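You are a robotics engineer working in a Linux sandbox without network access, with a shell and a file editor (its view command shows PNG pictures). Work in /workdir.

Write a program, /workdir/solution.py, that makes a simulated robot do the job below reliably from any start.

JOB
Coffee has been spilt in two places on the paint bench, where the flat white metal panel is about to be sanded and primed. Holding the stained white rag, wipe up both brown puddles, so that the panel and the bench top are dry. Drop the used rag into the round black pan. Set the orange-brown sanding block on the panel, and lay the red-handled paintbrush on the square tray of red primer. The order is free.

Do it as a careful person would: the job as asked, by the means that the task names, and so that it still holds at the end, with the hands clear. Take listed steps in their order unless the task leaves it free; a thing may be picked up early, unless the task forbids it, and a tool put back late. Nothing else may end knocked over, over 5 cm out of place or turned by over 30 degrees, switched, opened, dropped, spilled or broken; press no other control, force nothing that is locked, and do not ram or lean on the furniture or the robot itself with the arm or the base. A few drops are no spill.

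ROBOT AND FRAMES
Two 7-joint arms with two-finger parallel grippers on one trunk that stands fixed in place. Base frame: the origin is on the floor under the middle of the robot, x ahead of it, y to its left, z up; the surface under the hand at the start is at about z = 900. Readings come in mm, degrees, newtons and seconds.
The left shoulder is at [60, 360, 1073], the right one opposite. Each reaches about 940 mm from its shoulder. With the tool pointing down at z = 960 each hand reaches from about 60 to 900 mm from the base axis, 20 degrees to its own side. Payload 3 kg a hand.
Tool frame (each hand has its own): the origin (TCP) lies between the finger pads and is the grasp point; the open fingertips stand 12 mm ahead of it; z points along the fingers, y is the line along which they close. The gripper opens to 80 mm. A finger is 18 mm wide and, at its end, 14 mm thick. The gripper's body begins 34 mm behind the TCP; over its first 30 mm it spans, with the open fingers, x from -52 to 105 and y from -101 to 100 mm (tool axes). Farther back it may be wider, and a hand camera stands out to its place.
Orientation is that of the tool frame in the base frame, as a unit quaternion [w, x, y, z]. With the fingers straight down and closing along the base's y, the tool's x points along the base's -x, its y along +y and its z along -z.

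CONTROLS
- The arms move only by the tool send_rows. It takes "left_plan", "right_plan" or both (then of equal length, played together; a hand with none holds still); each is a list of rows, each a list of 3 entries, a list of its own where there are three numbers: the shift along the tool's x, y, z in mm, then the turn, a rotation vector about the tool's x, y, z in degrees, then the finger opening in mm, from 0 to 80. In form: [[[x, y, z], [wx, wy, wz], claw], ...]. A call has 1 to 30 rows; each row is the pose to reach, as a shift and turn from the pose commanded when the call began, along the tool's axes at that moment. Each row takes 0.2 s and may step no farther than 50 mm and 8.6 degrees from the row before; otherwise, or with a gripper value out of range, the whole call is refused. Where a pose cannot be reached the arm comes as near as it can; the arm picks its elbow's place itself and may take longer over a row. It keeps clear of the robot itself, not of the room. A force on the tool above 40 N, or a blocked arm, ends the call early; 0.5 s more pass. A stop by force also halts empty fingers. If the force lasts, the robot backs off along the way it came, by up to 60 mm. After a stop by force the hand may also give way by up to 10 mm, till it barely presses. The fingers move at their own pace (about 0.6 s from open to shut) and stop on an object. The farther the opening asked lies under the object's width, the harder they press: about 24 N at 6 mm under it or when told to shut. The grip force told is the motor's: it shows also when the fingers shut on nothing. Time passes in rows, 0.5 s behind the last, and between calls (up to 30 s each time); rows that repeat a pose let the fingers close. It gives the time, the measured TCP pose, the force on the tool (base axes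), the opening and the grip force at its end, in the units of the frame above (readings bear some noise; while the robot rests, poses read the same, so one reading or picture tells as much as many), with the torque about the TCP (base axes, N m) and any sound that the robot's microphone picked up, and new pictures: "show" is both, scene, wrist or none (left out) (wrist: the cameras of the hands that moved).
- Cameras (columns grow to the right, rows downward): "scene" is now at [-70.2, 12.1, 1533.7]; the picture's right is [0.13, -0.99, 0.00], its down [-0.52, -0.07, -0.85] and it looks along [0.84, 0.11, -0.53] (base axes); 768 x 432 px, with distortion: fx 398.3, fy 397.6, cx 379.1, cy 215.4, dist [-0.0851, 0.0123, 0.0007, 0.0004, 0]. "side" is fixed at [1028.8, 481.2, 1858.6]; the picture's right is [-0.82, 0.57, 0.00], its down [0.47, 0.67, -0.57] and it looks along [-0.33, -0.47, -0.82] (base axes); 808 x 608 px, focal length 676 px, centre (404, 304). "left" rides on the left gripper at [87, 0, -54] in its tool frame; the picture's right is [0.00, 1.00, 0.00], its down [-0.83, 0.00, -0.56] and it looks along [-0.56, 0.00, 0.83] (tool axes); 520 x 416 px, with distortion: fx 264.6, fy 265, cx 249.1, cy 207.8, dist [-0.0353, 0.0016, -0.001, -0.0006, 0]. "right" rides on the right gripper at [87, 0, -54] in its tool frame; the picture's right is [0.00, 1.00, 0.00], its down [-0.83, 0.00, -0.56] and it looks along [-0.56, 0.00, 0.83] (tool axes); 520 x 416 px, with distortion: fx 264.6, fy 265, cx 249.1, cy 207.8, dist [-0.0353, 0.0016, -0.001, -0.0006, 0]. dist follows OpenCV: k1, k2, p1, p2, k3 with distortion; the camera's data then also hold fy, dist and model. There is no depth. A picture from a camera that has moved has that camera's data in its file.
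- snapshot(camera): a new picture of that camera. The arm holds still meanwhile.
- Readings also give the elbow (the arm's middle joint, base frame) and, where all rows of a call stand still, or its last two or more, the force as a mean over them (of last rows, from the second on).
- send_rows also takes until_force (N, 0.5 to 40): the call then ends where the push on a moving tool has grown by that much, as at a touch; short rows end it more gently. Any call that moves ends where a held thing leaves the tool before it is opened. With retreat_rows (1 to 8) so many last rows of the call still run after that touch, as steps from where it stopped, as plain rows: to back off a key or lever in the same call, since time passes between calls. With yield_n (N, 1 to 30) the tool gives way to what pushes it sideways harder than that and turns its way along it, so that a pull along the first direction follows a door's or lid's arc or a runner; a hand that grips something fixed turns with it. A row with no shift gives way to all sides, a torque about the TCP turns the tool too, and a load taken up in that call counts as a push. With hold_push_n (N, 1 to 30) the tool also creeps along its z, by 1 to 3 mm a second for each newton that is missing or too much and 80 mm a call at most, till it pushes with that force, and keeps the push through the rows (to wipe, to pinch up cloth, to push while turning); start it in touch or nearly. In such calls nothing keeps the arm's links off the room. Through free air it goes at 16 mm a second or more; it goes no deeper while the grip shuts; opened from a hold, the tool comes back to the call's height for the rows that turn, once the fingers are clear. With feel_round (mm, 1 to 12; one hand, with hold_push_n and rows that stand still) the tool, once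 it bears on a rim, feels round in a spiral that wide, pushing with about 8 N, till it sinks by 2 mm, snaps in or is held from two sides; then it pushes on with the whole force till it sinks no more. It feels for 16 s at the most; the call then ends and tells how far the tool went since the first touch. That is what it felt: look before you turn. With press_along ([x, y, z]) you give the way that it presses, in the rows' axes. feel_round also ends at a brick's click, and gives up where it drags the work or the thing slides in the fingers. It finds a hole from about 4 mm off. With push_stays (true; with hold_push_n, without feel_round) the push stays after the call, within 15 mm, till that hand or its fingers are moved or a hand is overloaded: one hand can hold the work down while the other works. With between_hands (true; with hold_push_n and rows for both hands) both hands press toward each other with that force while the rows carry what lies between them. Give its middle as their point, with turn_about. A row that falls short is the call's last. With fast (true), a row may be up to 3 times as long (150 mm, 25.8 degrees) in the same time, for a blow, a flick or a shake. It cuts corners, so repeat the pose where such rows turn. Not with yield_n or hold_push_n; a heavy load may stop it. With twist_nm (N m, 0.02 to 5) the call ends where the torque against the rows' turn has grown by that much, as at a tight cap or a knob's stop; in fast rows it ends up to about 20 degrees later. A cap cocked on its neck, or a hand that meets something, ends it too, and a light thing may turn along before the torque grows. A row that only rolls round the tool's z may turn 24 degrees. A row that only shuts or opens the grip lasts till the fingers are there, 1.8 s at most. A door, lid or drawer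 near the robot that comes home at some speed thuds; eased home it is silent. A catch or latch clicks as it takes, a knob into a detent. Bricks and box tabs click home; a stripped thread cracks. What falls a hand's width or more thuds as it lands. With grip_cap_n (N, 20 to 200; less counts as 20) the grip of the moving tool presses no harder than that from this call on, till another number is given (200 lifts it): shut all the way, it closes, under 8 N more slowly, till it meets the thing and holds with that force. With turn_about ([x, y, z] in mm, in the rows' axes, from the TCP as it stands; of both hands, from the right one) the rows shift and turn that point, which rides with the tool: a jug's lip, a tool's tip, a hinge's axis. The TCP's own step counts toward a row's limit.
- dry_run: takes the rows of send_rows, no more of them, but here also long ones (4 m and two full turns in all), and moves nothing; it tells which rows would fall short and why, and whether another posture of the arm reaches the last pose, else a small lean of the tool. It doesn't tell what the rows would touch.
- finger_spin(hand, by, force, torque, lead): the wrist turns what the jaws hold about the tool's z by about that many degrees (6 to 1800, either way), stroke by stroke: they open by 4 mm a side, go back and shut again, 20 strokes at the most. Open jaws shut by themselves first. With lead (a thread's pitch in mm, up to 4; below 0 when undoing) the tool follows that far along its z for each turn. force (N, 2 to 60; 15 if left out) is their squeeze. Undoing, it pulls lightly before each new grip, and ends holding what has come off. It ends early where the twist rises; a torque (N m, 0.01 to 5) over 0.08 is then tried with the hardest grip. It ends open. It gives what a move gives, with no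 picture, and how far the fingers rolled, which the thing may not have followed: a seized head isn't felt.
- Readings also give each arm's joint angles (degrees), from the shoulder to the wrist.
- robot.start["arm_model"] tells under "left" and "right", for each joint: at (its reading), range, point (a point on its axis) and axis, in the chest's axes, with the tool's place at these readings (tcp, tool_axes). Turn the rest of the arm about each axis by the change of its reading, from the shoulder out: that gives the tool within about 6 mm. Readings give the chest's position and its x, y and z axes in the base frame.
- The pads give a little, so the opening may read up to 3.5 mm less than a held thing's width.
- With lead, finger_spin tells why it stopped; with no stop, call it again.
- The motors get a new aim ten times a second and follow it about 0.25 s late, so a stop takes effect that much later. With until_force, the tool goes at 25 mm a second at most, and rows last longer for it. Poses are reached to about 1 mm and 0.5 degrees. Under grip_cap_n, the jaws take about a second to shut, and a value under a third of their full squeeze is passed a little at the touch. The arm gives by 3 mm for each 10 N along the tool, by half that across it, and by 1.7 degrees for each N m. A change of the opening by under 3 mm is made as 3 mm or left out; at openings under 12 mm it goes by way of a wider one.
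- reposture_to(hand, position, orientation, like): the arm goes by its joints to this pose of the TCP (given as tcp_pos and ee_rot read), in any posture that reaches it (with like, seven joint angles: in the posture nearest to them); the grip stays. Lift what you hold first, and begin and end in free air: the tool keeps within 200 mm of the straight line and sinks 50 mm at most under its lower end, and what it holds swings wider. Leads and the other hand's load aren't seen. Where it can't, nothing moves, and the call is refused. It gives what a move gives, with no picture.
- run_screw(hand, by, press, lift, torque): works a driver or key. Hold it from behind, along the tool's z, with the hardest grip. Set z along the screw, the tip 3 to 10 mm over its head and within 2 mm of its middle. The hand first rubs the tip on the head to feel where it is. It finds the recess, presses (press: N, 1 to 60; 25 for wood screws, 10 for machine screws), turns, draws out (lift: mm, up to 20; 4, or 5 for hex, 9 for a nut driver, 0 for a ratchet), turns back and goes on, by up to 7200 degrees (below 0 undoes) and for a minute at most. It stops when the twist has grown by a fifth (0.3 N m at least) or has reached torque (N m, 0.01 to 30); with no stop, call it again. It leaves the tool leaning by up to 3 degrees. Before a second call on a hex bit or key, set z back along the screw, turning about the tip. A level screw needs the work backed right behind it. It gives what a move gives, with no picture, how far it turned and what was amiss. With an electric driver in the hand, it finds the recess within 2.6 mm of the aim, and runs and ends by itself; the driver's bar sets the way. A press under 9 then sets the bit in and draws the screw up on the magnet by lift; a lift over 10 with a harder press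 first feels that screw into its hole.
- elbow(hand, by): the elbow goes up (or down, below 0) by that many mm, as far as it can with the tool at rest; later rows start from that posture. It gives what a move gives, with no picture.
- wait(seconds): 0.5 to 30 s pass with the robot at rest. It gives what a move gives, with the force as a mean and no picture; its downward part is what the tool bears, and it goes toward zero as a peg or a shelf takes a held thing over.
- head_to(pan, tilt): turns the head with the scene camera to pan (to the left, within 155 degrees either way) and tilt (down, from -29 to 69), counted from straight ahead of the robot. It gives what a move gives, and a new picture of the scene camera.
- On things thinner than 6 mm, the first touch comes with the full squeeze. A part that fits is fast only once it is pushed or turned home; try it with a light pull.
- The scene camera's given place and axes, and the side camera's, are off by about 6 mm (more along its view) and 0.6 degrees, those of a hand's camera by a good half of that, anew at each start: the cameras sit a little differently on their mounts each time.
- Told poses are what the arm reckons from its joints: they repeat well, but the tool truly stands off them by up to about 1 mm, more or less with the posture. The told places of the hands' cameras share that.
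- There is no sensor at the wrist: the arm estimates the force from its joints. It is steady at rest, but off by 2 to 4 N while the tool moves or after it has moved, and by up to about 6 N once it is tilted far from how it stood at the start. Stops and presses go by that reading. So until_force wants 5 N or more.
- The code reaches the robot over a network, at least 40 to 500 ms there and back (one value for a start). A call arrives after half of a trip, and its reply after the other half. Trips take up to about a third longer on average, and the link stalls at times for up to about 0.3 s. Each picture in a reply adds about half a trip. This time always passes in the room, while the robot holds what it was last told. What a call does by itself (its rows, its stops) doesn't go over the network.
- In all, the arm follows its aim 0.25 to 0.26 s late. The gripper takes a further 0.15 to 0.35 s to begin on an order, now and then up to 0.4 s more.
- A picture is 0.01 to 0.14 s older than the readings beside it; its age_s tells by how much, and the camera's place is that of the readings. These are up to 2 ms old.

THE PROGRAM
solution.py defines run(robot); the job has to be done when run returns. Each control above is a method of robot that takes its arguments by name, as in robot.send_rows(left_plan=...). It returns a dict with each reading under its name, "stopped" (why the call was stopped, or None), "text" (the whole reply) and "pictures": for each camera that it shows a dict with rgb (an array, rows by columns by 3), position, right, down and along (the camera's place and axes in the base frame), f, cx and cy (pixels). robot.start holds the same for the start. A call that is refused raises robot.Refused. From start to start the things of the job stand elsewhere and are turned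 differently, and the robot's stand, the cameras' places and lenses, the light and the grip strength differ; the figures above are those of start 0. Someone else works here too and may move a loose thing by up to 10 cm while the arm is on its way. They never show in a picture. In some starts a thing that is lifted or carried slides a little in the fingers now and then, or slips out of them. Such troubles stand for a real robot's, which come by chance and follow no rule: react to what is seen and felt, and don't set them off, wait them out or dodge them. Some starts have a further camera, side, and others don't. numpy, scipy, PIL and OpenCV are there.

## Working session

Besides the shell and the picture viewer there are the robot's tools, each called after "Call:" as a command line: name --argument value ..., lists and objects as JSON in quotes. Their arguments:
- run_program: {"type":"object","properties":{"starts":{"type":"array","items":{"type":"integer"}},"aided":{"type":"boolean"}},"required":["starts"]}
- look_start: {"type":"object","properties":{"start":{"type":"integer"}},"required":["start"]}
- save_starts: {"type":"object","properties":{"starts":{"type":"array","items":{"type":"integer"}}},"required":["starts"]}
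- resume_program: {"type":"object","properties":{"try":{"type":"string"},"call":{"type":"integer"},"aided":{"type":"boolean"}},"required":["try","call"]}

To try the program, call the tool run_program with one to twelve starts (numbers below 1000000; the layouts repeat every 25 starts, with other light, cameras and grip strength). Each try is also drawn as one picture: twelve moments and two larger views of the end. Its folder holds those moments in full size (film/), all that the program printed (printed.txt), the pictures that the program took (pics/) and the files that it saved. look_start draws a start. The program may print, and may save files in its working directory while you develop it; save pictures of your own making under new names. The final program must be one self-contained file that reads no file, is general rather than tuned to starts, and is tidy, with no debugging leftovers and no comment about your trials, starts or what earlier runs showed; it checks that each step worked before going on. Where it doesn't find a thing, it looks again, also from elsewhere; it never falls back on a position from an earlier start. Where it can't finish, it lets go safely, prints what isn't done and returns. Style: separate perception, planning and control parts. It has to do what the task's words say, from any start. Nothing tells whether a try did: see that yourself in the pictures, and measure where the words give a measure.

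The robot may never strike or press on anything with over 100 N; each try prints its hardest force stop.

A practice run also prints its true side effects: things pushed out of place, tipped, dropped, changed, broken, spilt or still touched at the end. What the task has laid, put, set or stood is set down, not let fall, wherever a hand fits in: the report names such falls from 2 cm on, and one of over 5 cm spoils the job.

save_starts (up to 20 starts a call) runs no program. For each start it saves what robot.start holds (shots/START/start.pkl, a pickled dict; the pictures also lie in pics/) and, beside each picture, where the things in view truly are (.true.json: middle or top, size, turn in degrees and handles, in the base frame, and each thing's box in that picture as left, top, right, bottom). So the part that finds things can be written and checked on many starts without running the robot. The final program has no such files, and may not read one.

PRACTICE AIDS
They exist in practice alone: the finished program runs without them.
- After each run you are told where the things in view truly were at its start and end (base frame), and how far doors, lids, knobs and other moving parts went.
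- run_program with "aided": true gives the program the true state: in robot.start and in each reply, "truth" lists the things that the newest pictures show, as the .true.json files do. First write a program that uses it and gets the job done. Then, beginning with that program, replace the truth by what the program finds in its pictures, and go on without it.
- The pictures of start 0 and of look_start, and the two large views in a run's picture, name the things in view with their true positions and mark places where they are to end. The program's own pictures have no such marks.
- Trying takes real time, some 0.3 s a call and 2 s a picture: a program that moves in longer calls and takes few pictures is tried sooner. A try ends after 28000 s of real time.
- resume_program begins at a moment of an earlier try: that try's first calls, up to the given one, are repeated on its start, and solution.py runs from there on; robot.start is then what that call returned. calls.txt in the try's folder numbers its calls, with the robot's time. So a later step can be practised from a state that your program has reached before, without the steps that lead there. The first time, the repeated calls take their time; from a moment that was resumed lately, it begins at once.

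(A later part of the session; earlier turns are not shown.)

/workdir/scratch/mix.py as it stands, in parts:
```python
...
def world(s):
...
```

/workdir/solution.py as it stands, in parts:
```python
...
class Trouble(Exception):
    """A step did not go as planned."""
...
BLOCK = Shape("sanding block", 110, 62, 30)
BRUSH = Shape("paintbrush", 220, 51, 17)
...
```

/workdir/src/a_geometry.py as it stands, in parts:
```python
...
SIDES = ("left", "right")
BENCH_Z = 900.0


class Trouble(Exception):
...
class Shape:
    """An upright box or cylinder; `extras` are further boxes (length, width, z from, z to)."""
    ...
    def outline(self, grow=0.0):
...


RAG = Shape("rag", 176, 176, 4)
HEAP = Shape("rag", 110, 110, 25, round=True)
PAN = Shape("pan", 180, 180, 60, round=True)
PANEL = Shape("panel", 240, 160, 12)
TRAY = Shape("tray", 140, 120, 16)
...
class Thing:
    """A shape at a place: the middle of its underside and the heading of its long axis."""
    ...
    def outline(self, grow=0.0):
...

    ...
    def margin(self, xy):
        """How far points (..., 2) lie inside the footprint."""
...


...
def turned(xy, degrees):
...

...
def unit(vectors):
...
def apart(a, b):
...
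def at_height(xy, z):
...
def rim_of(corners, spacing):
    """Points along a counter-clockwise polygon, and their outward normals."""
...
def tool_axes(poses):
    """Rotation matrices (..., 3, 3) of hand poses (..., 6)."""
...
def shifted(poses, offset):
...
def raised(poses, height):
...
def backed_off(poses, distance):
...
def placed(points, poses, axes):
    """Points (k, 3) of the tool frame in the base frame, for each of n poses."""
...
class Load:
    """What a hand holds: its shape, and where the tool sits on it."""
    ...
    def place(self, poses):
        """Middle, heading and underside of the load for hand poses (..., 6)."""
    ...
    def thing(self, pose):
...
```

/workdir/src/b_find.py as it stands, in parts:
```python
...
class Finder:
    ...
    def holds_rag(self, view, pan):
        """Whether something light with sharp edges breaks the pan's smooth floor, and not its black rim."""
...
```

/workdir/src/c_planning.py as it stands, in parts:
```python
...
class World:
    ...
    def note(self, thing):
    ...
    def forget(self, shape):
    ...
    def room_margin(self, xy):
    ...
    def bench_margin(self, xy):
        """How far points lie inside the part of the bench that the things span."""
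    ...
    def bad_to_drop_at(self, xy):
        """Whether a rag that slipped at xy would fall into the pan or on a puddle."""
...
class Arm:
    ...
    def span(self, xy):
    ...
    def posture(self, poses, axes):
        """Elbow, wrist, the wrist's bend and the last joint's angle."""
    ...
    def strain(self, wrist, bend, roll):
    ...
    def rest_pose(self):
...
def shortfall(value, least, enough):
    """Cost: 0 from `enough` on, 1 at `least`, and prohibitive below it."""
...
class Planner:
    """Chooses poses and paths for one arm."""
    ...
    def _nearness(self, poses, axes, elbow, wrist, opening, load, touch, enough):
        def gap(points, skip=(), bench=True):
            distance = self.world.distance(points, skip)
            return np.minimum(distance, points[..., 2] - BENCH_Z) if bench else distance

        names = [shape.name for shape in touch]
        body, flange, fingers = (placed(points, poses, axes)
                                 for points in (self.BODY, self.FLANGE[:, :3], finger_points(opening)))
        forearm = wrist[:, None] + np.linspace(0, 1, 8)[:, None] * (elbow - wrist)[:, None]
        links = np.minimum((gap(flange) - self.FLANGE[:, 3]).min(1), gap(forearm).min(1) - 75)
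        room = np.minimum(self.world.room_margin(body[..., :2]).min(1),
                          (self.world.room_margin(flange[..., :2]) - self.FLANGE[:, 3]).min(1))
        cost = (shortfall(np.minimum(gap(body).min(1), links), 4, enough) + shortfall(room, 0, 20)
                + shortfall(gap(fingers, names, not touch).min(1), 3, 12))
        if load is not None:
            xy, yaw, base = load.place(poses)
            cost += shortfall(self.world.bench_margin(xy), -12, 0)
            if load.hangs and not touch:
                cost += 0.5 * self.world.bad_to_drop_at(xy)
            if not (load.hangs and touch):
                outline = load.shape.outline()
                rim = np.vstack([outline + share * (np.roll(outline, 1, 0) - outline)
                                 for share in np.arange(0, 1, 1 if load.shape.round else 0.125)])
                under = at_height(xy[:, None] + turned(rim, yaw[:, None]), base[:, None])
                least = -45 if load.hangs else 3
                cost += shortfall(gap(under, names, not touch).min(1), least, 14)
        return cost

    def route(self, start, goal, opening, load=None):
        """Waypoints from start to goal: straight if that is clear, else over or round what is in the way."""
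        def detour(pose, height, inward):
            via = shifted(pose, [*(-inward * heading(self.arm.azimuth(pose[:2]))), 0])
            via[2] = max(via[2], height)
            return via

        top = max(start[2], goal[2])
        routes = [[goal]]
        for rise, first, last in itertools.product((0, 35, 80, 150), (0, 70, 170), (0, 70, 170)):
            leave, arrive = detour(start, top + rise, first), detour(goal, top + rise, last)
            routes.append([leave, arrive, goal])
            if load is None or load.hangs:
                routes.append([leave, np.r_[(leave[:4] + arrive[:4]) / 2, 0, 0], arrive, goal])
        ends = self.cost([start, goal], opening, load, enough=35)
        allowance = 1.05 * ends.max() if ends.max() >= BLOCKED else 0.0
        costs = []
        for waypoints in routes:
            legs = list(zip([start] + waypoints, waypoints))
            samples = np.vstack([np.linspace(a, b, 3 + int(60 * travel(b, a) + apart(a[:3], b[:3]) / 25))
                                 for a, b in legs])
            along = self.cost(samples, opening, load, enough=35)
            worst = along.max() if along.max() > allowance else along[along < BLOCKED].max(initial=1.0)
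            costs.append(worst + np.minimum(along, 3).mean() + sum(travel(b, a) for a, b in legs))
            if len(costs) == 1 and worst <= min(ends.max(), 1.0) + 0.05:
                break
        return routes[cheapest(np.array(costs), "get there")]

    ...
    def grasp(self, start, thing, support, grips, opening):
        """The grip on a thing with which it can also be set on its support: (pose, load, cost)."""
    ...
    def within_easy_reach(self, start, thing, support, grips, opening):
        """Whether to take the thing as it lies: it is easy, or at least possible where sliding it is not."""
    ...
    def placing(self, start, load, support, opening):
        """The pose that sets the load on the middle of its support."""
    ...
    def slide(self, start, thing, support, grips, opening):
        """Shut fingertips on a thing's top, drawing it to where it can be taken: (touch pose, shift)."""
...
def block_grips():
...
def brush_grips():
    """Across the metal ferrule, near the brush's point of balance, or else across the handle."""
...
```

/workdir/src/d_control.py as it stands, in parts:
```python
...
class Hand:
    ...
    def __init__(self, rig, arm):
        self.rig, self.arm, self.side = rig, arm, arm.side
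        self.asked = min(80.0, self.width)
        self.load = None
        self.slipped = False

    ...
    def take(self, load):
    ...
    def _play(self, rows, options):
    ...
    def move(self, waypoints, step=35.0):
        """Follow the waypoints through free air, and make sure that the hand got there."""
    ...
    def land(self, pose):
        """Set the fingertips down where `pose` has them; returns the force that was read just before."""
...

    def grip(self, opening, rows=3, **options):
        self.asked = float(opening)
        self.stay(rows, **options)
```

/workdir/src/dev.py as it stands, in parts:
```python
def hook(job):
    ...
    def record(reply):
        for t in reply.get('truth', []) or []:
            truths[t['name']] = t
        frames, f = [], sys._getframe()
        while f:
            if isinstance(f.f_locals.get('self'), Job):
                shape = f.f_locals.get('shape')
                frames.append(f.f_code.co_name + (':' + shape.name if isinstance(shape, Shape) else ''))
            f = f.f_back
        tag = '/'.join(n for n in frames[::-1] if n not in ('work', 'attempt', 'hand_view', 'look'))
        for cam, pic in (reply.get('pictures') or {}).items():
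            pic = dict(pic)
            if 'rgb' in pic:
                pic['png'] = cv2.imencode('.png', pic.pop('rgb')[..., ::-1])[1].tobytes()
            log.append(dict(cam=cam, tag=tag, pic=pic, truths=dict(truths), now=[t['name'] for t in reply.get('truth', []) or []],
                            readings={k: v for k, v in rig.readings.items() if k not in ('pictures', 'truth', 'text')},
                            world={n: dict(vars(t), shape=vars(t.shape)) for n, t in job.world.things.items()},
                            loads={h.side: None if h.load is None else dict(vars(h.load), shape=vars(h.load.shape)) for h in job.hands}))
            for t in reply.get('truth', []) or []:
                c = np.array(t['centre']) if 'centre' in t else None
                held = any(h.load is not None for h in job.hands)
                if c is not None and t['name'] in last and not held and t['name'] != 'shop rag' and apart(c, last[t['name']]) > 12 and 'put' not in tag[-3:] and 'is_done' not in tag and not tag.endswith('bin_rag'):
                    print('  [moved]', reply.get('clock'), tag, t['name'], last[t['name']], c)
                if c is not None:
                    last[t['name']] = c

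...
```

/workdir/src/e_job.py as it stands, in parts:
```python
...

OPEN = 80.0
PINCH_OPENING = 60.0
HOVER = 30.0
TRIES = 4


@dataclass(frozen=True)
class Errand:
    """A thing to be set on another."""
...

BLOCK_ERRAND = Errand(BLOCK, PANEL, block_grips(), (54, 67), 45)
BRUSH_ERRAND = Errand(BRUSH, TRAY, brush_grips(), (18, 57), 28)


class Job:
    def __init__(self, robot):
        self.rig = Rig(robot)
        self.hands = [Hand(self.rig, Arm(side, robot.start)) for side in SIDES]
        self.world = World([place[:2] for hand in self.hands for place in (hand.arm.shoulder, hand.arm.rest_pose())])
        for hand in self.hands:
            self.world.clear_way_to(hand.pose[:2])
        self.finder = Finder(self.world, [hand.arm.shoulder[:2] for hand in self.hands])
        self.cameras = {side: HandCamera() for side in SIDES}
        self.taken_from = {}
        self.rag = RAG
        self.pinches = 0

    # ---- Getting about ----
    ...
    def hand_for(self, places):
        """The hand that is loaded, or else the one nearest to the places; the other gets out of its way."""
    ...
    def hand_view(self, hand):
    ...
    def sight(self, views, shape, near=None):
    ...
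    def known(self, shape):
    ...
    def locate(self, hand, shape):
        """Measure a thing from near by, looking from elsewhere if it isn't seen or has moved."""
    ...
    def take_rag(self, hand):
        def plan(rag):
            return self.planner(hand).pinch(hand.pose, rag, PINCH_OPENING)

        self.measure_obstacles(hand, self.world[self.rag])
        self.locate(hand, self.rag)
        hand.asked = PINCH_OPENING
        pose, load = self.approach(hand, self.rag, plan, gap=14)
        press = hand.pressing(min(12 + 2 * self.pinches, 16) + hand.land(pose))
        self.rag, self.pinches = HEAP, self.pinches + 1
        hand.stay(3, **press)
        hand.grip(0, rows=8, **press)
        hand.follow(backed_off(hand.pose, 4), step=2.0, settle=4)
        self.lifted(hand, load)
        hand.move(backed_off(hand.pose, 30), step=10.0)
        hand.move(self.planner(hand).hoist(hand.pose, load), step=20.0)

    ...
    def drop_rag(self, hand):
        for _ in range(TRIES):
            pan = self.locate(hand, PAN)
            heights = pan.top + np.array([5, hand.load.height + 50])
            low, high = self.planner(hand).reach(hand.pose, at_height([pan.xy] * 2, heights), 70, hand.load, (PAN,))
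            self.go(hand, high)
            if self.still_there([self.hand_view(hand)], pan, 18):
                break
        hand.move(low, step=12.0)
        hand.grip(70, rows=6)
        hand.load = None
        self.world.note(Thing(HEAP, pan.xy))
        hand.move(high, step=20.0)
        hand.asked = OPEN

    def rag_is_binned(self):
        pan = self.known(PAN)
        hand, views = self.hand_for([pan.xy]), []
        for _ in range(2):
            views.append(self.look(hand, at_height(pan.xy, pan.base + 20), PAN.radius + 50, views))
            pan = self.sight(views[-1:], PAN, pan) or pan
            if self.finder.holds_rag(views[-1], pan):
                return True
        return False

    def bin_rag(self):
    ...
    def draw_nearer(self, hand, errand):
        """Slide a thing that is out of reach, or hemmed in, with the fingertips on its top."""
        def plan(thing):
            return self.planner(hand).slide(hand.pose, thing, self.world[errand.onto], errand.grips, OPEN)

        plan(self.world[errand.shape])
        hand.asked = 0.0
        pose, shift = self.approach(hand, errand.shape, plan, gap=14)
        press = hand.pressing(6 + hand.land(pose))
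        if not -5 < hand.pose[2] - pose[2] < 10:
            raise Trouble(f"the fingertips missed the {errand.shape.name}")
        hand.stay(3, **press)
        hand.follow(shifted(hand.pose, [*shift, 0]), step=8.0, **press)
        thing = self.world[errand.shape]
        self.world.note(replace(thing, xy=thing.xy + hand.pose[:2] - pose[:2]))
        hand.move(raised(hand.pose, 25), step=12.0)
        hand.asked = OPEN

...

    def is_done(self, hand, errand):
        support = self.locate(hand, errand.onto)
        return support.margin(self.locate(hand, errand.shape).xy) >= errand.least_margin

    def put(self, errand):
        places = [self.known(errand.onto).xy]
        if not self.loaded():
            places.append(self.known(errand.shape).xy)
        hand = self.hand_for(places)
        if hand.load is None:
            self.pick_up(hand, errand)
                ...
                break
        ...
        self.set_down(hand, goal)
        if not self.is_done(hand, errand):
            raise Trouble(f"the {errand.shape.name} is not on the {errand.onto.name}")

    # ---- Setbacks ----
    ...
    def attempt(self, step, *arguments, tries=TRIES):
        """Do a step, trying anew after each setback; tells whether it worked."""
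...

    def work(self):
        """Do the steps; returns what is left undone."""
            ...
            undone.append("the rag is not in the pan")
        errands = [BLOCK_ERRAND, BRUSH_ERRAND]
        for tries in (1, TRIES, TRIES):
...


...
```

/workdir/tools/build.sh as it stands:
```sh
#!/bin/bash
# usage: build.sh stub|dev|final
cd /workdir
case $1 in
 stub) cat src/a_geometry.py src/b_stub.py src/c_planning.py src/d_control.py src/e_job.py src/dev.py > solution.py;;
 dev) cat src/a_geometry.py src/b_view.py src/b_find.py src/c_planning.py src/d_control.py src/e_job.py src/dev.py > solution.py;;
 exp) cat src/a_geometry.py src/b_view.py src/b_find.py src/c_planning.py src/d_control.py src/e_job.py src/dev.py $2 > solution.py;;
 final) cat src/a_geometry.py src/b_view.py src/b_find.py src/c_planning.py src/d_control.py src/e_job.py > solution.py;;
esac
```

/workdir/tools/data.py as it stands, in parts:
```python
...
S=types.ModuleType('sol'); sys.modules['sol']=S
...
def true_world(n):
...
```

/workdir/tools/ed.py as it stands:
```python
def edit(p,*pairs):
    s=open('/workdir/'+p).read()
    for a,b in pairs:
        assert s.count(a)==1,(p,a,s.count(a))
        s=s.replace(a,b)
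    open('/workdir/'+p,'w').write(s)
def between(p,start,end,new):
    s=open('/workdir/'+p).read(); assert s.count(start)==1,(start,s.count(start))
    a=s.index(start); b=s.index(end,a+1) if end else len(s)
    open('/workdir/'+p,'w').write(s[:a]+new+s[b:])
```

```bash
cd /workdir; export OMP_NUM_THREADS=1; cat > scratch/ev10.py <<'EOF'
import sys,time; sys.path.insert(0,'tools')
from data import *
np.set_printoptions(suppress=True,precision=1)
E={'block':(S.BLOCK,S.PANEL,S.block_grips()),'brush':(S.BRUSH,S.TRAY,S.brush_grips())}
def do(W,arms,name):
    shape,onto,grips=E[name]; th=W[shape]
    arm=min(arms.values(),key=lambda a:max(a.span(th.xy),a.span(W[onto].xy))); P=S.Planner(arm,W); st=arm.rest_pose(); slid=0
    if not P.within_easy_reach(st,th,W[onto],grips,80):
        _,shift=P.slide(st,th,W[onto],grips,80); th=S.replace(th,xy=th.xy+shift); W.note(th); slid=np.linalg.norm(shift)
    pose,load,c=P.grasp(st,th,W[onto],grips,80); W.forget(shape)
    H=float(sys.argv[1]) if len(sys.argv)>1 else 30
    a=S.backed_off(pose,H/np.cos(np.radians(load.tilt))); goal=P.placing(a,load,W[onto],80); b=S.raised(goal,H)
    t=time.time(); route=P.route(a,b,0,load); t=time.time()-t
    pts=np.vstack([np.linspace(p,q,2+int(S.apart(p[:3],q[:3])/10+abs(p[3]-q[3])/3)) for p,q in zip([a]+route,route)])
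    over=0;hs=[];bm=[]
    for p in pts:
        l=load.thing(p); rim=S.at_height(np.vstack([l.outline(),S.rim_of(l.outline(),15)[0]]),905.)
        over+=any(o.margin(rim[:,:2]).max()>0 for o in W.things.values() if o.shape is not onto); hs.append(l.base-900); bm.append(W.bench_margin(l.xy))
    W.note(S.replace(load.thing(goal),base=W[onto].top))
    return slid,len(pts),over,max(hs),c,t,min(bm)
for order in (('block','brush'),('brush','block')):
    tot=[]
    for n in range(25):
        W,arms=true_world(n); line=''
        for name in order:
            try: r=do(W,arms,name); line+=' | %s slid %3.0f n %3d over %3d h %3.0f c %.1f t %.1f bm %3.0f'%(name,*r); tot.append(r)
            except S.Trouble as t: line+=' | %s %s'%(name,t)
        if len(sys.argv)>2: print(n,line)
    tot=np.array(tot); print(order,len(tot),'slides',(tot[:,0]>0).sum(),'len',tot[:,1].sum(),'over',tot[:,2].sum(),'h>60',(tot[:,3]>60).sum(),'hmax',tot[:,3].max(),'tmax',tot[:,5].max())
EOF
python scratch/ev10.py 30 v
```

```text
0  | block slid   0 n  58 over   0 h  42 c 0.6 t 0.0 bm  73 | brush slid   0 n  26 over   0 h  46 c 0.4 t 0.2 bm  19
1  | block slid   0 n 117 over  64 h  42 c 0.5 t 0.3 bm  -1 | brush slid   0 n  28 over   0 h  46 c 0.4 t 0.2 bm  19
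2  | block slid 130 n  66 over  47 h  42 c 1.5 t 0.0 bm  45 | brush slid   0 n  87 over   0 h  46 c 0.9 t 0.0 bm  61
3  | block slid 130 n  99 over  31 h 122 c 0.9 t 0.2 bm  49 | brush slid   0 n  29 over   0 h  46 c 0.7 t 0.0 bm  42
4  | block slid   0 n  69 over  33 h  42 c 1.0 t 0.0 bm  42 | brush slid   0 n  53 over   0 h 126 c 0.5 t 0.2 bm  37
5  | block slid   0 n  48 over  16 h  42 c 1.9 t 0.0 bm  85 | brush slid   0 n  27 over   0 h  46 c 0.7 t 0.0 bm  19
6  | block no way to draw the sanding block nearer | brush slid   0 n  39 over   0 h  81 c 0.5 t 0.2 bm  19
7  | block slid  55 n  58 over  36 h  42 c 0.9 t 0.0 bm  89 | brush slid   0 n  92 over   0 h 196 c 0.5 t 0.2 bm  44
8  | block slid  55 n  54 over  17 h  42 c 1.7 t 0.0 bm  69 | brush slid   0 n  45 over   0 h  81 c 0.6 t 0.2 bm  19
9  | block slid   0 n  58 over  19 h  42 c 1.6 t 0.0 bm  44 | brush slid   0 n  57 over   0 h  81 c 0.7 t 0.2 bm  97
10  | block slid  90 n  75 over  33 h  42 c 0.4 t 0.3 bm  69 | brush slid   0 n  54 over   0 h  46 c 0.3 t 0.2 bm  -6
11  | block slid 130 n  49 over  25 h  42 c 0.8 t 0.0 bm  62 | brush slid   0 n  84 over   0 h  46 c 1.1 t 0.0 bm  60
12  | block slid 130 n  97 over  37 h 192 c 0.5 t 0.2 bm  47 | brush slid   0 n  47 over   0 h  46 c 1.0 t 0.0 bm  83
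13  | block slid   0 n  55 over  35 h  42 c 1.3 t 0.0 bm  36 | brush slid   0 n  38 over   0 h 126 c 0.4 t 0.2 bm  31
14  | block slid 130 n  66 over  27 h  42 c 0.9 t 0.0 bm  49 | brush slid   0 n  44 over   0 h  46 c 0.8 t 0.0 bm 104
15  | block slid   0 n  85 over  26 h 122 c 1.6 t 0.2 bm   4 | brush slid   0 n  23 over   0 h  46 c 0.7 t 0.0 bm  52
16  | block slid   0 n  75 over  40 h  77 c 1.8 t 0.2 bm  78 | brush slid   0 n  66 over   0 h  81 c 0.7 t 0.2 bm  88
17  | block no way to draw the sanding block nearer | brush slid   0 n  49 over   0 h  46 c 1.2 t 0.2 bm  19
18  | block slid  90 n  53 over   0 h  42 c 1.1 t 0.0 bm  73 | brush slid   0 n  48 over   0 h  81 c 0.6 t 0.2 bm  36
19  | block slid   0 n  72 over  21 h 122 c 0.4 t 0.2 bm  62 | brush slid   0 n  58 over   0 h  46 c 0.8 t 0.0 bm 104
20  | block slid 170 n  68 over  34 h  77 c 0.6 t 0.2 bm  54 | brush slid   0 n  39 over   0 h 126 c 0.4 t 0.2 bm  60
21  | block slid  55 n  56 over  23 h  42 c 1.3 t 0.0 bm  51 | brush slid   0 n  67 over   0 h 126 c 0.9 t 0.2 bm  93
22  | block slid  90 n  61 over  22 h  42 c 0.4 t 0.0 bm  69 | brush slid   0 n  36 over   0 h  46 c 0.3 t 0.2 bm  43
23  | block slid  90 n  86 over  48 h  42 c 0.5 t 0.0 bm  61 | brush slid   0 n  16 over   0 h  46 c 0.4 t 0.0 bm  44
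24  | block slid  55 n  61 over  42 h  42 c 0.7 t 0.0 bm  46 | brush slid   0 n  23 over   0 h  46 c 0.7 t 0.0 bm  88
('block', 'brush') 48 slides 14 len 2761.0 over 676.0 h>60 16 hmax 196.0 tmax 0.27298617362976074
0  | brush slid   0 n  26 over   0 h  46 c 0.4 t 0.2 bm  19 | block slid   0 n  58 over   0 h  42 c 0.6 t 0.0 bm  73
1  | brush slid   0 n  28 over  11 h  46 c 0.4 t 0.2 bm  19 | block slid   0 n 117 over   0 h  42 c 0.5 t 0.2 bm  -1
2  | brush slid   0 n  87 over   0 h  46 c 0.9 t 0.0 bm  47 | block slid 130 n  71 over   2 h  42 c 1.5 t 0.3 bm  45
3  | brush slid   0 n  29 over   0 h  46 c 0.7 t 0.0 bm  42 | block slid 170 n  85 over   5 h  77 c 0.6 t 0.3 bm  60
4  | brush slid   0 n  53 over   0 h 126 c 0.5 t 0.2 bm  37 | block slid   0 n  69 over   0 h  42 c 1.0 t 0.0 bm  42
5  | brush slid   0 n  33 over  12 h  46 c 0.7 t 0.2 bm  19 | block slid   0 n  58 over   4 h  42 c 2.3 t 0.2 bm  50
6  | brush slid   0 n  39 over   0 h  81 c 0.5 t 0.2 bm  19 | block slid 130 n  88 over   0 h 122 c 0.5 t 0.2 bm  65
7  | brush slid   0 n  92 over   0 h 196 c 0.5 t 0.2 bm  44 | block slid  90 n  63 over   7 h  42 c 0.9 t 0.0 bm  89
8  | brush slid   0 n  45 over  20 h  81 c 0.6 t 0.2 bm  19 | block slid  90 n  68 over   0 h  42 c 0.6 t 0.2 bm  -0
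9  | brush slid   0 n  57 over   0 h  81 c 0.7 t 0.2 bm  97 | block slid   0 n  58 over   0 h  42 c 1.6 t 0.0 bm  44
10  | brush slid   0 n  54 over   0 h  46 c 0.3 t 0.2 bm  -6 | block slid  90 n  83 over   1 h  42 c 0.4 t 0.2 bm  69
11  | brush slid   0 n  84 over   0 h  46 c 1.1 t 0.0 bm  60 | block slid 130 n  49 over   0 h  42 c 0.8 t 0.0 bm  62
12  | brush slid   0 n  47 over   0 h  46 c 1.0 t 0.0 bm  80 | block slid 130 n  97 over   0 h 192 c 0.5 t 0.2 bm  47
13  | brush slid   0 n  38 over   0 h 126 c 0.4 t 0.2 bm  31 | block slid   0 n  55 over   0 h  42 c 1.3 t 0.0 bm  36
14  | brush slid   0 n  54 over  10 h  46 c 0.8 t 0.0 bm 101 | block slid 130 n  73 over   0 h  42 c 0.9 t 0.2 bm   7
15  | brush slid   0 n  23 over   0 h  46 c 0.7 t 0.0 bm  52 | block slid   0 n  85 over   0 h 122 c 1.6 t 0.3 bm   4
16  | brush slid   0 n  66 over   0 h  81 c 0.7 t 0.2 bm  88 | block slid  90 n  59 over  24 h  42 c 0.7 t 0.0 bm  78
17  | brush slid   0 n  49 over   0 h  46 c 1.2 t 0.2 bm  19 | block slid 170 n  57 over   0 h  42 c 0.5 t 0.2 bm  55
18  | brush slid   0 n  48 over   0 h  81 c 0.6 t 0.2 bm  36 | block slid 130 n  72 over   0 h 122 c 0.6 t 0.2 bm  73
19  | brush slid   0 n  72 over  12 h  46 c 0.9 t 0.2 bm 100 | block slid   0 n  56 over   0 h  42 c 0.4 t 0.3 bm  62
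20  | brush slid   0 n  39 over   0 h 126 c 0.4 t 0.2 bm  60 | block slid 170 n  68 over   0 h  77 c 0.6 t 0.3 bm  54
21  | brush slid   0 n  67 over   0 h 126 c 0.9 t 0.2 bm  93 | block slid 130 n  85 over   0 h 192 c 0.5 t 0.3 bm  47
22  | brush slid   0 n  36 over   0 h  46 c 0.3 t 0.2 bm  43 | block slid  90 n  74 over   0 h  42 c 0.4 t 0.3 bm  69
23  | brush slid   0 n  16 over   0 h  46 c 0.4 t 0.0 bm  44 | block slid  90 n  97 over  33 h  77 c 0.5 t 0.3 bm  61
24  | brush slid   0 n  23 over   0 h  46 c 0.7 t 0.0 bm  77 | block slid  90 n  78 over   0 h 122 c 0.5 t 0.2 bm  45
('brush', 'block') 50 slides 17 len 3028.0 over 141.0 h>60 19 hmax 196.0 tmax 0.3040139675140381
```

```bash
cd /workdir; export OMP_NUM_THREADS=1; cat > scratch/e.py <<'EOF'
from ed import *
between('src/c_planning.py','        if load is not None:\n            xy, yaw, base = load.place(poses)\n            cost += shortfall(self.world.bench_margin','    def route(','''        return cost if load is None else cost + self._load_cost(poses, load, names)

    def _load_cost(self, poses, load, touched):
        """Nearness of the load to things, and how badly it would land if it slipped."""
        xy, yaw, base = load.place(poses)
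        cost = shortfall(self.world.bench_margin(xy), -12, 0)
        if load.hangs and touched:
            return cost
        outline = load.shape.outline()
        rim = outline if load.hangs else np.vstack([outline, rim_of(outline, 20)[0]])
        rim = xy[:, None] + turned(rim, yaw[:, None])
        gap = self.world.distance(at_height(rim, base[:, None]), touched).min(1)
        if touched:
            return cost + shortfall(gap, 3, 14)
        cost += shortfall(np.minimum(gap, base - BENCH_Z), -45 if load.hangs else 3, 14)
        if load.hangs:
            return cost + 0.5 * self.world.bad_to_drop_at(xy)
        uneven = self.world.distance(at_height(rim, BENCH_Z + 5)).min(1) < 0
        return cost + 0.6 * uneven + np.maximum(base - BENCH_Z - 35, 0) / 40

''')
edit('src/c_planning.py',
('''        def gap(points, skip=(), bench=True):
            distance = self.world.distance(points, skip)
            return np.minimum(distance, points[..., 2] - BENCH_Z) if bench else distance
''','''        def gap(points, skip=()):
            distance = self.world.distance(points, skip)
            return distance if skip else np.minimum(distance, points[..., 2] - BENCH_Z)
'''),
('gap(fingers, names, not touch)','gap(fingers, names)'),
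('''            if load is None or load.hangs:
                routes.append([leave, np.r_[(leave[:4] + arrive[:4]) / 2, 0, 0], arrive, goal])
''','''            if not rigid:
                routes.append([leave, np.r_[(leave[:4] + arrive[:4]) / 2, 0, 0], arrive, goal])
        if rigid:
            aside = turned(unit(goal[:2] - start[:2]), 90)
            for share, turn, offset in itertools.product((0.3, 0.6), (0, 0.5, 1), (0, -45, 45, -100, 100)):
                via = shifted(start + np.repeat([share, turn], 3) * (goal - start), [*(offset * aside), 0])
                routes.append([via, goal])
'''),
('''        top = max(start[2], goal[2])
''','''        top = max(start[2], goal[2])
        rigid = load is not None and not load.hangs
'''),
('if len(costs) == 1 and worst <=','if len(costs) == 1 and not rigid and worst <='))
EOF
PYTHONPATH=tools python scratch/e.py; sed -i "s/for order in ((.block.,.brush.),(.brush.,.block.))/for order in (('brush','block'),)/" scratch/ev10.py; python scratch/ev10.py 30 v; python scratch/ev10.py 22
```

```text
0  | brush slid   0 n  36 over   0 h  46 c 0.4 t 0.4 bm  19 | block slid   0 n  60 over   0 h  42 c 0.6 t 0.5 bm  73
1  | brush slid   0 n  38 over   0 h  46 c 0.4 t 0.4 bm  19 | block slid   0 n 102 over   0 h  42 c 0.5 t 0.5 bm  68
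2  | brush slid   0 n 100 over   0 h  46 c 0.9 t 0.4 bm  41 | block slid 130 n  69 over   0 h  42 c 1.5 t 0.5 bm   6
3  | brush slid   0 n  39 over   0 h  46 c 0.7 t 0.4 bm  42 | block slid 170 n  76 over   0 h  42 c 0.6 t 0.5 bm  55
4  | brush slid   0 n  42 over   0 h  46 c 0.5 t 0.4 bm  37 | block slid   0 n  70 over   0 h  42 c 1.0 t 0.5 bm  42
5  | brush slid   0 n  37 over  12 h  46 c 0.7 t 0.4 bm  19 | block slid   0 n  55 over   4 h  42 c 2.3 t 0.4 bm  59
6  | brush slid   0 n  37 over   0 h  46 c 0.5 t 0.4 bm  19 | block slid 130 n  68 over   0 h  42 c 0.5 t 0.4 bm  65
7  | brush slid   0 n  60 over   0 h  46 c 0.5 t 0.4 bm  73 | block slid  90 n  65 over   0 h  42 c 0.9 t 0.4 bm  89
8  | brush slid   0 n  40 over   0 h  46 c 0.6 t 0.4 bm  19 | block slid  90 n  57 over   0 h  42 c 0.6 t 0.5 bm  26
9  | brush slid   0 n  56 over   0 h  46 c 0.7 t 0.3 bm  97 | block slid   0 n  61 over   0 h  42 c 1.6 t 0.5 bm  44
10  | brush slid   0 n  47 over   0 h  46 c 0.3 t 0.4 bm  64 | block slid  90 n  79 over   0 h  42 c 0.4 t 0.5 bm  53
11  | brush slid   0 n  96 over   0 h  46 c 1.1 t 0.5 bm  59 | block slid 130 n  52 over   0 h  42 c 0.8 t 0.4 bm  46
12  | brush slid   0 n  59 over   0 h  46 c 1.0 t 0.4 bm  80 | block slid 130 n  65 over   0 h  42 c 0.5 t 0.5 bm  47
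13  | brush slid   0 n  23 over   0 h  46 c 0.4 t 0.4 bm  31 | block slid   0 n  57 over   0 h  42 c 1.3 t 0.5 bm  36
14  | brush slid   0 n  59 over  12 h  46 c 0.8 t 0.4 bm 101 | block slid 130 n  69 over   0 h  42 c 0.9 t 0.5 bm  41
15  | brush slid   0 n  34 over   0 h  46 c 0.7 t 0.3 bm  52 | block slid   0 n  68 over   0 h  42 c 1.6 t 0.5 bm  36
16  | brush slid   0 n  64 over   0 h  46 c 0.7 t 0.5 bm  88 | block slid  90 n  62 over   0 h  42 c 0.7 t 0.4 bm  78
17  | brush slid   0 n  42 over   0 h  46 c 1.2 t 0.4 bm  19 | block slid 170 n  55 over   0 h  42 c 0.5 t 0.4 bm  19
18  | brush slid   0 n  40 over   0 h  46 c 0.6 t 0.4 bm  36 | block slid 130 n  54 over   0 h  42 c 0.6 t 0.4 bm  73
19  | brush slid   0 n  71 over   0 h  46 c 0.9 t 0.4 bm 100 | block slid   0 n  53 over   0 h  42 c 0.4 t 0.4 bm  62
20  | brush slid   0 n  30 over   0 h  46 c 0.4 t 0.3 bm  60 | block slid 170 n  59 over   0 h  42 c 0.6 t 0.5 bm  54
21  | brush slid   0 n  51 over   0 h  46 c 0.9 t 0.5 bm  93 | block slid 130 n  52 over   0 h  42 c 0.5 t 0.4 bm  47
22  | brush slid   0 n  44 over   0 h  46 c 0.3 t 0.4 bm  43 | block slid  90 n  65 over   0 h  42 c 0.4 t 0.5 bm  69
23  | brush slid   0 n  28 over   0 h  46 c 0.4 t 0.4 bm  44 | block slid  90 n  92 over   0 h  42 c 0.5 t 0.5 bm  18
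24  | brush slid   0 n  35 over   0 h  46 c 0.7 t 0.4 bm  77 | block slid  90 n  60 over   0 h  42 c 0.5 t 0.4 bm  45
('brush', 'block') 50 slides 17 len 2833.0 over 28.0 h>60 0 hmax 46.0 tmax 0.549593448638916
('brush', 'block') 50 slides 17 len 2863.0 over 64.0 h>60 0 hmax 38.0 tmax 0.5285661220550537
```

```bash
cd /workdir; export OMP_NUM_THREADS=1; python - <<'EOF'
s=open('scratch/ev10.py').read()
s=s.replace("    W.note(S.replace(load.thing(goal)","""    ax=S.tool_axes(pts); el,wr,bend,roll=arm.posture(pts,ax); body=S.placed(P.BODY,pts,ax); fl=S.placed(P.FLANGE[:,:3],pts,ax)
    g=np.minimum(W.distance(body).min(1),(W.distance(fl)-P.FLANGE[:,3]).min(1)); rm=W.room_margin(body[...,:2]).min(1); sn=arm.strain(wr,bend,roll)
    lg=min(W.distance(S.at_height(S.rim_of(load.thing(p).outline(),10)[0],load.thing(p).base)).min() for p in pts)
    if g.min()<min(g[0],g[-1],35)-3 or sn.max()>0.7 or lg<12 or rm.min()<10: print('   ',name,'gap ends %.0f %.0f min %.0f'%(g[0],g[-1],g.min()),'strain %.2f'%sn.max(),'room %.0f'%rm.min(),'load gap %.0f'%lg)
    W.note(S.replace(load.thing(goal)""")
open('scratch/ev10.py','w').write(s)
EOF
python scratch/ev10.py 30
```

```text
    brush gap ends 47 77 min 47 strain 0.00 room 58 load gap 11
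    brush gap ends 61 77 min 61 strain 0.04 room 66 load gap 10
    brush gap ends 50 74 min 50 strain 0.00 room 74 load gap 11
('brush', 'block') 50 slides 17 len 2833.0 over 28.0 h>60 0 hmax 46.0 tmax 0.5123648643493652
```

```bash
cd /workdir; cat src/explib.py | head -60; cat src/exp6.py | head -30; awk '$2>245 && $2<275' runs/016_start59/calls.txt
```

```text
import math, time
import numpy as np, cv2
from scipy.spatial.transform import Rotation as Rot

def quat_R(q): return Rot.from_quat([q[1],q[2],q[3],q[0]]).as_matrix()
def R_quat(R):
    x,y,z,w=Rot.from_matrix(R).as_quat(); return [float(w),float(x),float(y),float(z)]
DOWN=np.array([[-1,0,0],[0,1,0],[0,0,-1.]])
def rz(d): return Rot.from_euler('z',d,degrees=True).as_matrix()
def tool(yaw,tilt=0,az=0):
    ax=np.array([math.sin(math.radians(az)),-math.cos(math.radians(az)),0])
    return Rot.from_rotvec(ax*math.radians(tilt)).as_matrix()@rz(yaw)@DOWN
class X:
    def __init__(s,robot):
        s.r=robot; s.st=dict(robot.start); s.open={h:s.st[h+'_gripper_width'] for h in('left','right')}
    def upd(s,rep,tag='',h=None,full=False):
        s.st.update(rep); s.last=rep
        if full: print('---',tag,'\n',rep['text'])
        elif h: print('---',tag,'t',rep.get('clock'),'stop',rep['stopped'],'p',rep[h+'_tcp_pos'],'F',rep[h+'_ft_force'],'w',rep[h+'_gripper_width'],rep[h+'_finger_force'],'q',rep[h+'_joint angles'])
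        return rep
    def pose(s,h): return np.array(s.st[h+'_tcp_pos'],float),quat_R(s.st[h+'_ee_rot'])
    def rows(s,h,wps,op=None,step=45,rstep=8):
        p0,R0=s.pose(h); p,R=p0,R0; out=[]
        if op is not None: s.open[h]=op
        for q,Q in wps:
            q=np.array(q,float); Q=R if Q is None else Q
            w=Rot.from_matrix(R.T@Q).as_rotvec()
            n=max(1,math.ceil(np.linalg.norm(q-p)/step),math.ceil(np.degrees(np.linalg.norm(w))/rstep))
            for i in range(1,n+1):
                out.append((p+(q-p)*i/n,R@Rot.from_rotvec(w*i/n).as_matrix()))
            p,R=q,Q
        return out
    def enc(s,h,poses):
        p0,R0=s.pose(h)
        return [[(R0.T@(p-p0)).tolist(),np.degrees(Rot.from_matrix(R0.T@R).as_rotvec()).tolist(),float(min(80,s.open[h]))] for p,R in poses]
    def go(s,h,wps,op=None,step=45,rstep=8,tag='go',full=False,show=None,**kw):
        poses=s.rows(h,wps,op,step,rstep)
        while poses:
            ch,poses=poses[:20],poses[20:]
            k=dict(kw)
            if show and not poses: k['show']=show
            rep=s.upd(s.r.send_rows(**{h+'_plan':s.enc(h,ch)},**k),tag,h,full)
            if rep['stopped']: break
        return rep
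    def still(s,h,n,op=None,tag='still',full=False,**kw):
        if op is not None: s.open[h]=op
        return s.upd(s.r.send_rows(**{h+'_plan':[[[0,0,0],[0,0,0],float(s.open[h])]]*n},**kw),tag,h,full)
    def snap(s,c):
        rep=s.r.snapshot(camera=c); s.last=rep; return rep
    def thing(s,name,rep=None):
        for t in (rep or s.last).get('truth',[]):
            if t['name']==name: return t


def run(robot):
    np.set_printoptions(suppress=True, precision=1)
    job = Job(robot)
    hook(job)
    own_find = job.finder.find

    def find(views, shape, near=None):
        if shape is not RAG or near is None:
            return own_find(views, shape, near)
        t = TRUTH['shop rag']
        xy = np.array(t['centre'][:2])
        if t.get('lies_open', 1) < 0.85:
            return Thing(HEAP, xy, 0.0, job.world.floor(xy))
        c = np.array(t['own_corners'], float)
        return Thing(RAG, xy, float(bearing(c[1] - c[0])), job.world.floor(xy))

    job.finder.find = find
    try:
        job.begin()
        p = job.world[PANEL]
        yaw = p.yaw if p.yaw < 0 else p.yaw - 180
        loc = lambda x, y: p.xy + turned([x - 590, y + 120], yaw + 90)
        sites = [(930, -200, 30), (790, -20, -100), (600, -130, 120), (520, 20, 40), (690, -120, 30), (720, 110, 100), (860, -60, 60), (830, -235, 80)]
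        for x, y, rise in sites:
            try:
                hand = job.hand_with_rag([loc(790, -20), loc(770, -310), loc(590, -120)])
                print('held', hand.width, hand.load.height)
                z = BENCH_Z + max(hand.load.height + rise, 15)
87 246.2 s head_to
88 247.7 s head_to
89 247.8 s snapshot
90 248.0 s snapshot
91 251.2 s send_rows
92 251.3 s snapshot
93 254.8 s send_rows
94 254.9 s snapshot
95 259.6 s send_rows
96 262.0 s send_rows
97 265.2 s send_rows
98 267.3 s send_rows
99 267.3 s snapshot
100 272.2 s send_rows
101 272.3 s snapshot
102 273.8 s send_rows
```

```bash
cd /workdir; export OMP_NUM_THREADS=1; cat > scratch/e.py <<'EOF'
from ed import *
edit('src/d_control.py',('''    def grip(self, opening''','''    def shake(self):
        """Jerk and twist the hand while the fingers work, to rid it of cloth that clings."""
        jerks = [(50, 0), (50, 20), (0, 0), (0, -20), (50, 0), (0, 0)]
        self.asked = OPEN
        self._play([[[0.0, 0.0, -up], [0.0, 0.0, roll], opening]
                    for opening in (OPEN, 25.0, OPEN) for up, roll in jerks], {"fast": True})

    def grip(self, opening'''),
('min(80.0, self.width)','min(OPEN, self.width)'))
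edit('src/a_geometry.py',('BENCH_Z = 900.0\n','BENCH_Z = 900.0\nOPEN = 80.0\n'))
edit('src/e_job.py',('OPEN = 80.0\n',''),
('''        hand.move(high, step=20.0)
        hand.asked = OPEN
''','''        hand.asked = OPEN
        for _ in range(TRIES):
            hand.move(high, step=20.0)
            if self.shows_rag_in_pan(self.hand_view(hand)):
                break
            hand.move(raised(low, 20), step=20.0)
            hand.shake()

    def shows_rag_in_pan(self, view):
        self.sight([view], PAN, self.world[PAN])
        return self.finder.holds_rag(view, self.world[PAN])
'''),
('''            pan = self.sight(views[-1:], PAN, pan) or pan
            if self.finder.holds_rag(views[-1], pan):
''','''            if self.shows_rag_in_pan(views[-1]):
'''),
('if not -5 < hand.pose[2] - pose[2] < 10:','if hand.pose[2] < pose[2] - 5:'),
('''min(12 + 2 * self.pinches, 16) + hand.land(pose))
        self.rag, self.pinches = HEAP, self.pinches + 1
''','''PINCH_PUSH + hand.land(pose))
        self.rag = HEAP
'''),
('        self.pinches = 0\n',''),
('PINCH_OPENING = 60.0\n','PINCH_OPENING = 60.0\nPINCH_PUSH = 15.0\n'),
('errands = [BLOCK_ERRAND, BRUSH_ERRAND]','errands = [BRUSH_ERRAND, BLOCK_ERRAND]'))
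EOF
PYTHONPATH=tools python scratch/e.py; cat > src/exp8.py <<'EOF'


def run(robot):
    np.set_printoptions(suppress=True, precision=1)
    job = Job(robot)
    hook(job)
    for t in (Thing(PAN, np.array([534., -197.])), Thing(PANEL, np.array([544., 64.]), 45.), Thing(TRAY, np.array([841., 191.]), 45.), Thing(RAG, np.array([721., -298.]))):
        job.world.note(t)
    job.world.forget(RAG)
    job.rag = HEAP
    hand = job.hands[1]
    hand.asked = 0.0
    hand.take(Load(Shape(RAG.name, 120, 120, 170., round=True), 170., hangs=True))
    job.locate = lambda hand, shape: job.world[shape]
    try:
        job.drop_rag(hand)
        print(job.rag_is_binned())
    finally:
        job.dump()
EOF
tools/build.sh exp src/exp8.py
```

```text
(no output)
```

Call:
resume_program --try "016_start59" --call 94 --aided true

```text
start 59: the program ran to its end; ended at 290 s after 16 calls; force stops 0; side effects: none; picture: runs/017_start59/film.png
truly, at the start (base frame, mm): shop rag middle [721.0, -298.0, 901.0], its own corners [[698.0, -175.0, 901.0], [599.0, -320.0, 901.0], [743.0, -417.0, 903.0], [843.0, -278.0, 901.0]], 100% lying open; oil drain pan middle [537.0, -198.0, 930.0], turned 45.0 degrees; sanding block middle [926.0, 493.0, 915.0], turned 28.0 degrees; trailer door patch middle [544.0, 64.0, 906.0], turned -135.0 degrees; paint brush middle [689.0, 295.0, 908.0], turned -67.0 degrees; primer tray middle [841.0, 191.0, 908.0], turned 45.0 degrees
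truly, at the end (base frame, mm): shop rag middle [556.0, -229.0, 921.0], its own corners [[512.0, -260.0, 905.0], [577.0, -248.0, 905.0], [604.0, -242.0, 905.0], [530.0, -220.0, 905.0]], 29% lying open; oil drain pan middle [537.0, -198.0, 930.0], turned 45.0 degrees; sanding block middle [926.0, 493.0, 915.0], turned 28.0 degrees; trailer door patch middle [544.0, 64.0, 906.0], turned -135.0 degrees; paint brush middle [689.0, 295.0, 908.0], turned -67.0 degrees; primer tray middle [841.0, 191.0, 908.0], turned 45.0 degrees
truly, parts that move: spray gun trigger turns from 0 (shut) to 22 (open) degrees: -0 at the start, -0 to -0 on the way, -0 at the end
True
```

```bash
cd /workdir; export OMP_NUM_THREADS=1; cat runs/017_start59/calls.txt | tail -18; python tools/logs.py 017_start59; python tools/logs.py 017_start59 $(seq 0 $(( $(python tools/logs.py 017_start59 | wc -l) - 1 )))
```

```text
93 254.8 s send_rows
94 254.9 s snapshot
95 256.2 s send_rows
96 256.3 s snapshot
97 261.0 s send_rows
98 263.4 s send_rows
99 266.6 s send_rows
100 266.7 s snapshot
101 269.8 s send_rows
102 274.1 s send_rows
103 277.1 s send_rows
104 277.2 s snapshot
105 280.3 s send_rows
106 284.6 s send_rows
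107 287.6 s send_rows
108 287.7 s snapshot
109 289.8 s send_rows
110 289.9 s snapshot
0 right  254.9
1 right drop_rag 256.2
2 right drop_rag 266.6
3 right drop_rag 277.1
4 right drop_rag 287.6
5 right rag_is_binned 289.8
```

View /workdir/scratch/m.png

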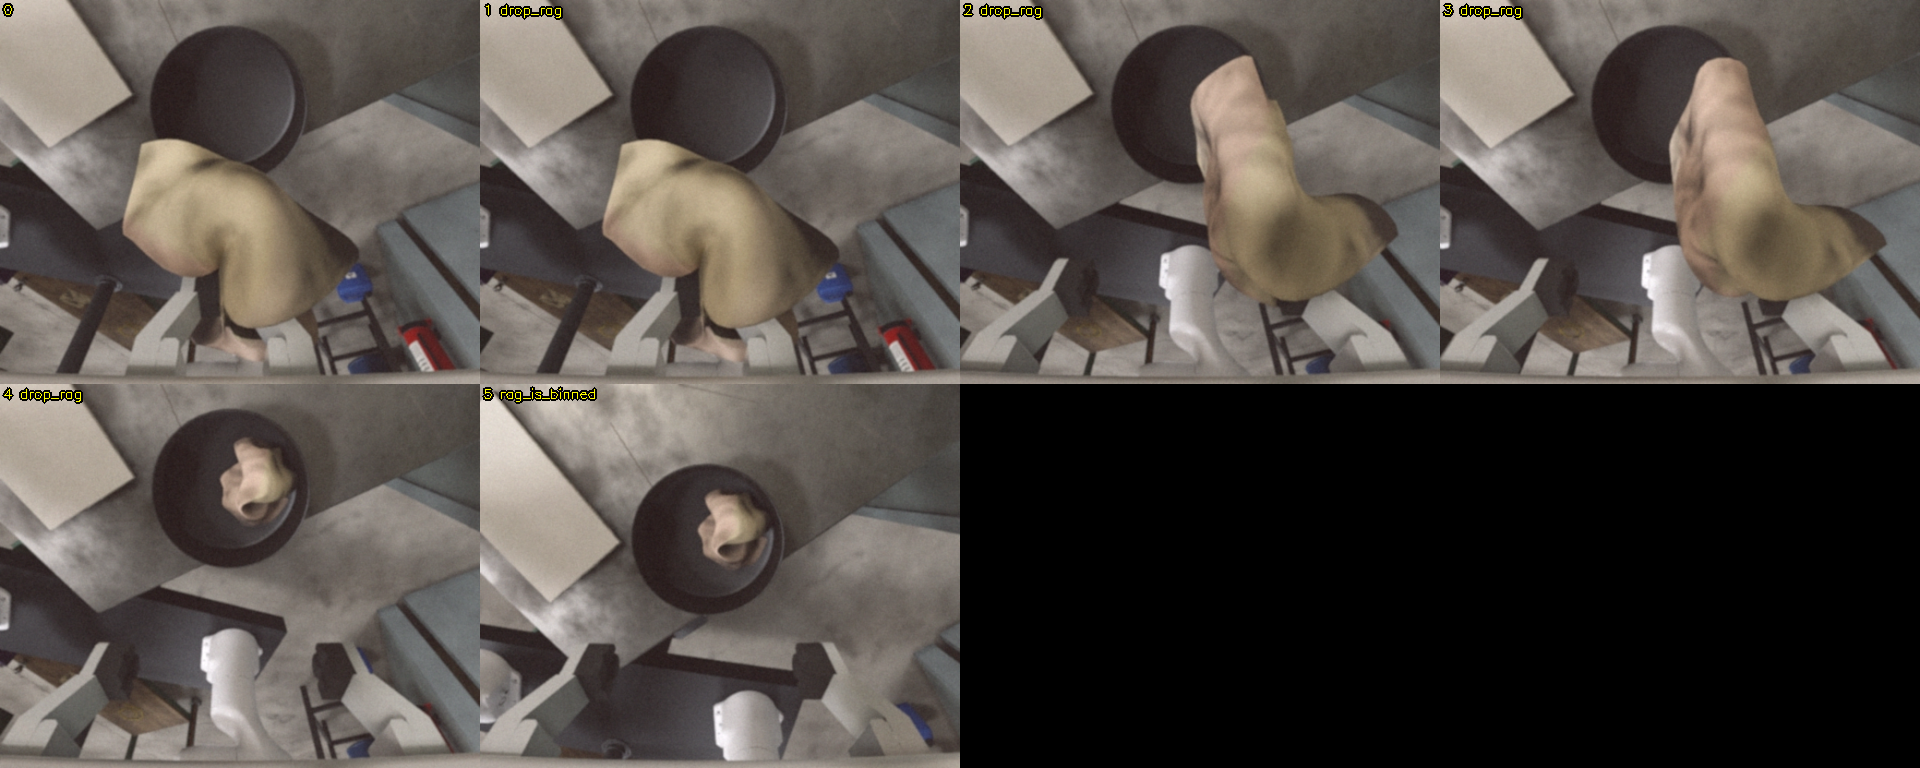

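```bash
cd /workdir; export OMP_NUM_THREADS=1; cat > scratch/e.py <<'EOF'
from ed import *
between('src/e_job.py','    def is_done(','    def put(','''    def check(self, errand):
        hand = self.hand_for([self.known(errand.onto).xy])
        support = self.locate(hand, errand.onto)
        if support.margin(self.locate(hand, errand.shape).xy) < errand.least_margin:
            raise Trouble(f"the {errand.shape.name} is not on the {errand.onto.name}")

''')
edit('src/e_job.py',
('''        if not self.is_done(hand, errand):
            raise Trouble(f"the {errand.shape.name} is not on the {errand.onto.name}")
''','''        self.check(errand)
'''),
('''        for _ in range(TRIES):
            hand.move(high, step=20.0)
''','''        for _ in range(2 * TRIES):
            hand.move(high, step=20.0)
'''),
('''BLOCK_ERRAND = Errand(BLOCK, PANEL, block_grips(), (54, 67), 45)
BRUSH_ERRAND = Errand(BRUSH, TRAY, brush_grips(), (18, 57), 28)
''','''ERRANDS = (Errand(BRUSH, TRAY, brush_grips(), widths=(18, 57), least_margin=28),
           Errand(BLOCK, PANEL, block_grips(), widths=(54, 67), least_margin=45))
'''),
('''@dataclass(frozen=True)
class Errand''','''@dataclass(frozen=True, eq=False)
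class Errand'''))
between('src/e_job.py','        errands = [BRUSH_ERRAND','        for hand in self.hands:\n            self.attempt(self.park','''        undone += [f"the {errand.shape.name} is not on the {errand.onto.name}" for errand in self.run_errands()]
''')
edit('src/e_job.py',('''    def work(self):''','''    def run_errands(self):
        """Take the errands in turns, as one thing may be in the other's way; returns those that are left."""
        left = ERRANDS
        for tries in (2, TRIES, TRIES):
            failed = []
            for errand in left:
                self.attempt(self.let_go)
                if not self.attempt(self.put, errand, tries=tries):
                    failed.append(errand)
            self.attempt(self.let_go)
            left = [errand for errand in ERRANDS if errand in failed or not self.attempt(self.check, errand, tries=2)]
            if not left:
                break
        return left

    def work(self):'''))
edit('src/dev.py',("'is_done' not in tag","'check' not in tag"))
EOF
PYTHONPATH=tools python scratch/e.py; sed -n '/def run_errands/,$p' src/e_job.py; tools/build.sh final; python -c "
import importlib.util,sys
sp=importlib.util.spec_from_file_location('s','solution.py'); m=importlib.util.module_from_spec(sp); sys.modules['s']=m; sp.loader.exec_module(m); print('ok')"; wc solution.py
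```

```text
    def run_errands(self):
        """Take the errands in turns, as one thing may be in the other's way; returns those that are left."""
        left = ERRANDS
        for tries in (2, TRIES, TRIES):
            failed = []
            for errand in left:
                self.attempt(self.let_go)
                if not self.attempt(self.put, errand, tries=tries):
                    failed.append(errand)
            self.attempt(self.let_go)
            left = [errand for errand in ERRANDS if errand in failed or not self.attempt(self.check, errand, tries=2)]
            if not left:
                break
        return left

    def work(self):
        """Do the steps; returns what is left undone."""
        self.attempt(self.begin)
        undone = []
        found = len(self.world.puddles)
        if not (self.attempt(self.wipe_up, tries=6) and found >= 2):
            undone.append("the puddles are not both wiped up")
        if not self.attempt(self.bin_rag):
            undone.append("the rag is not in the pan")
        undone += [f"the {errand.shape.name} is not on the {errand.onto.name}" for errand in self.run_errands()]
        for hand in self.hands:
            self.attempt(self.park, hand)
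        return undone


def run(robot):
    undone = Job(robot).work()
    print("Not done: " + "; ".join(undone) if undone else "The job is done.")
ok
 1924  9886 89136 solution.py
```

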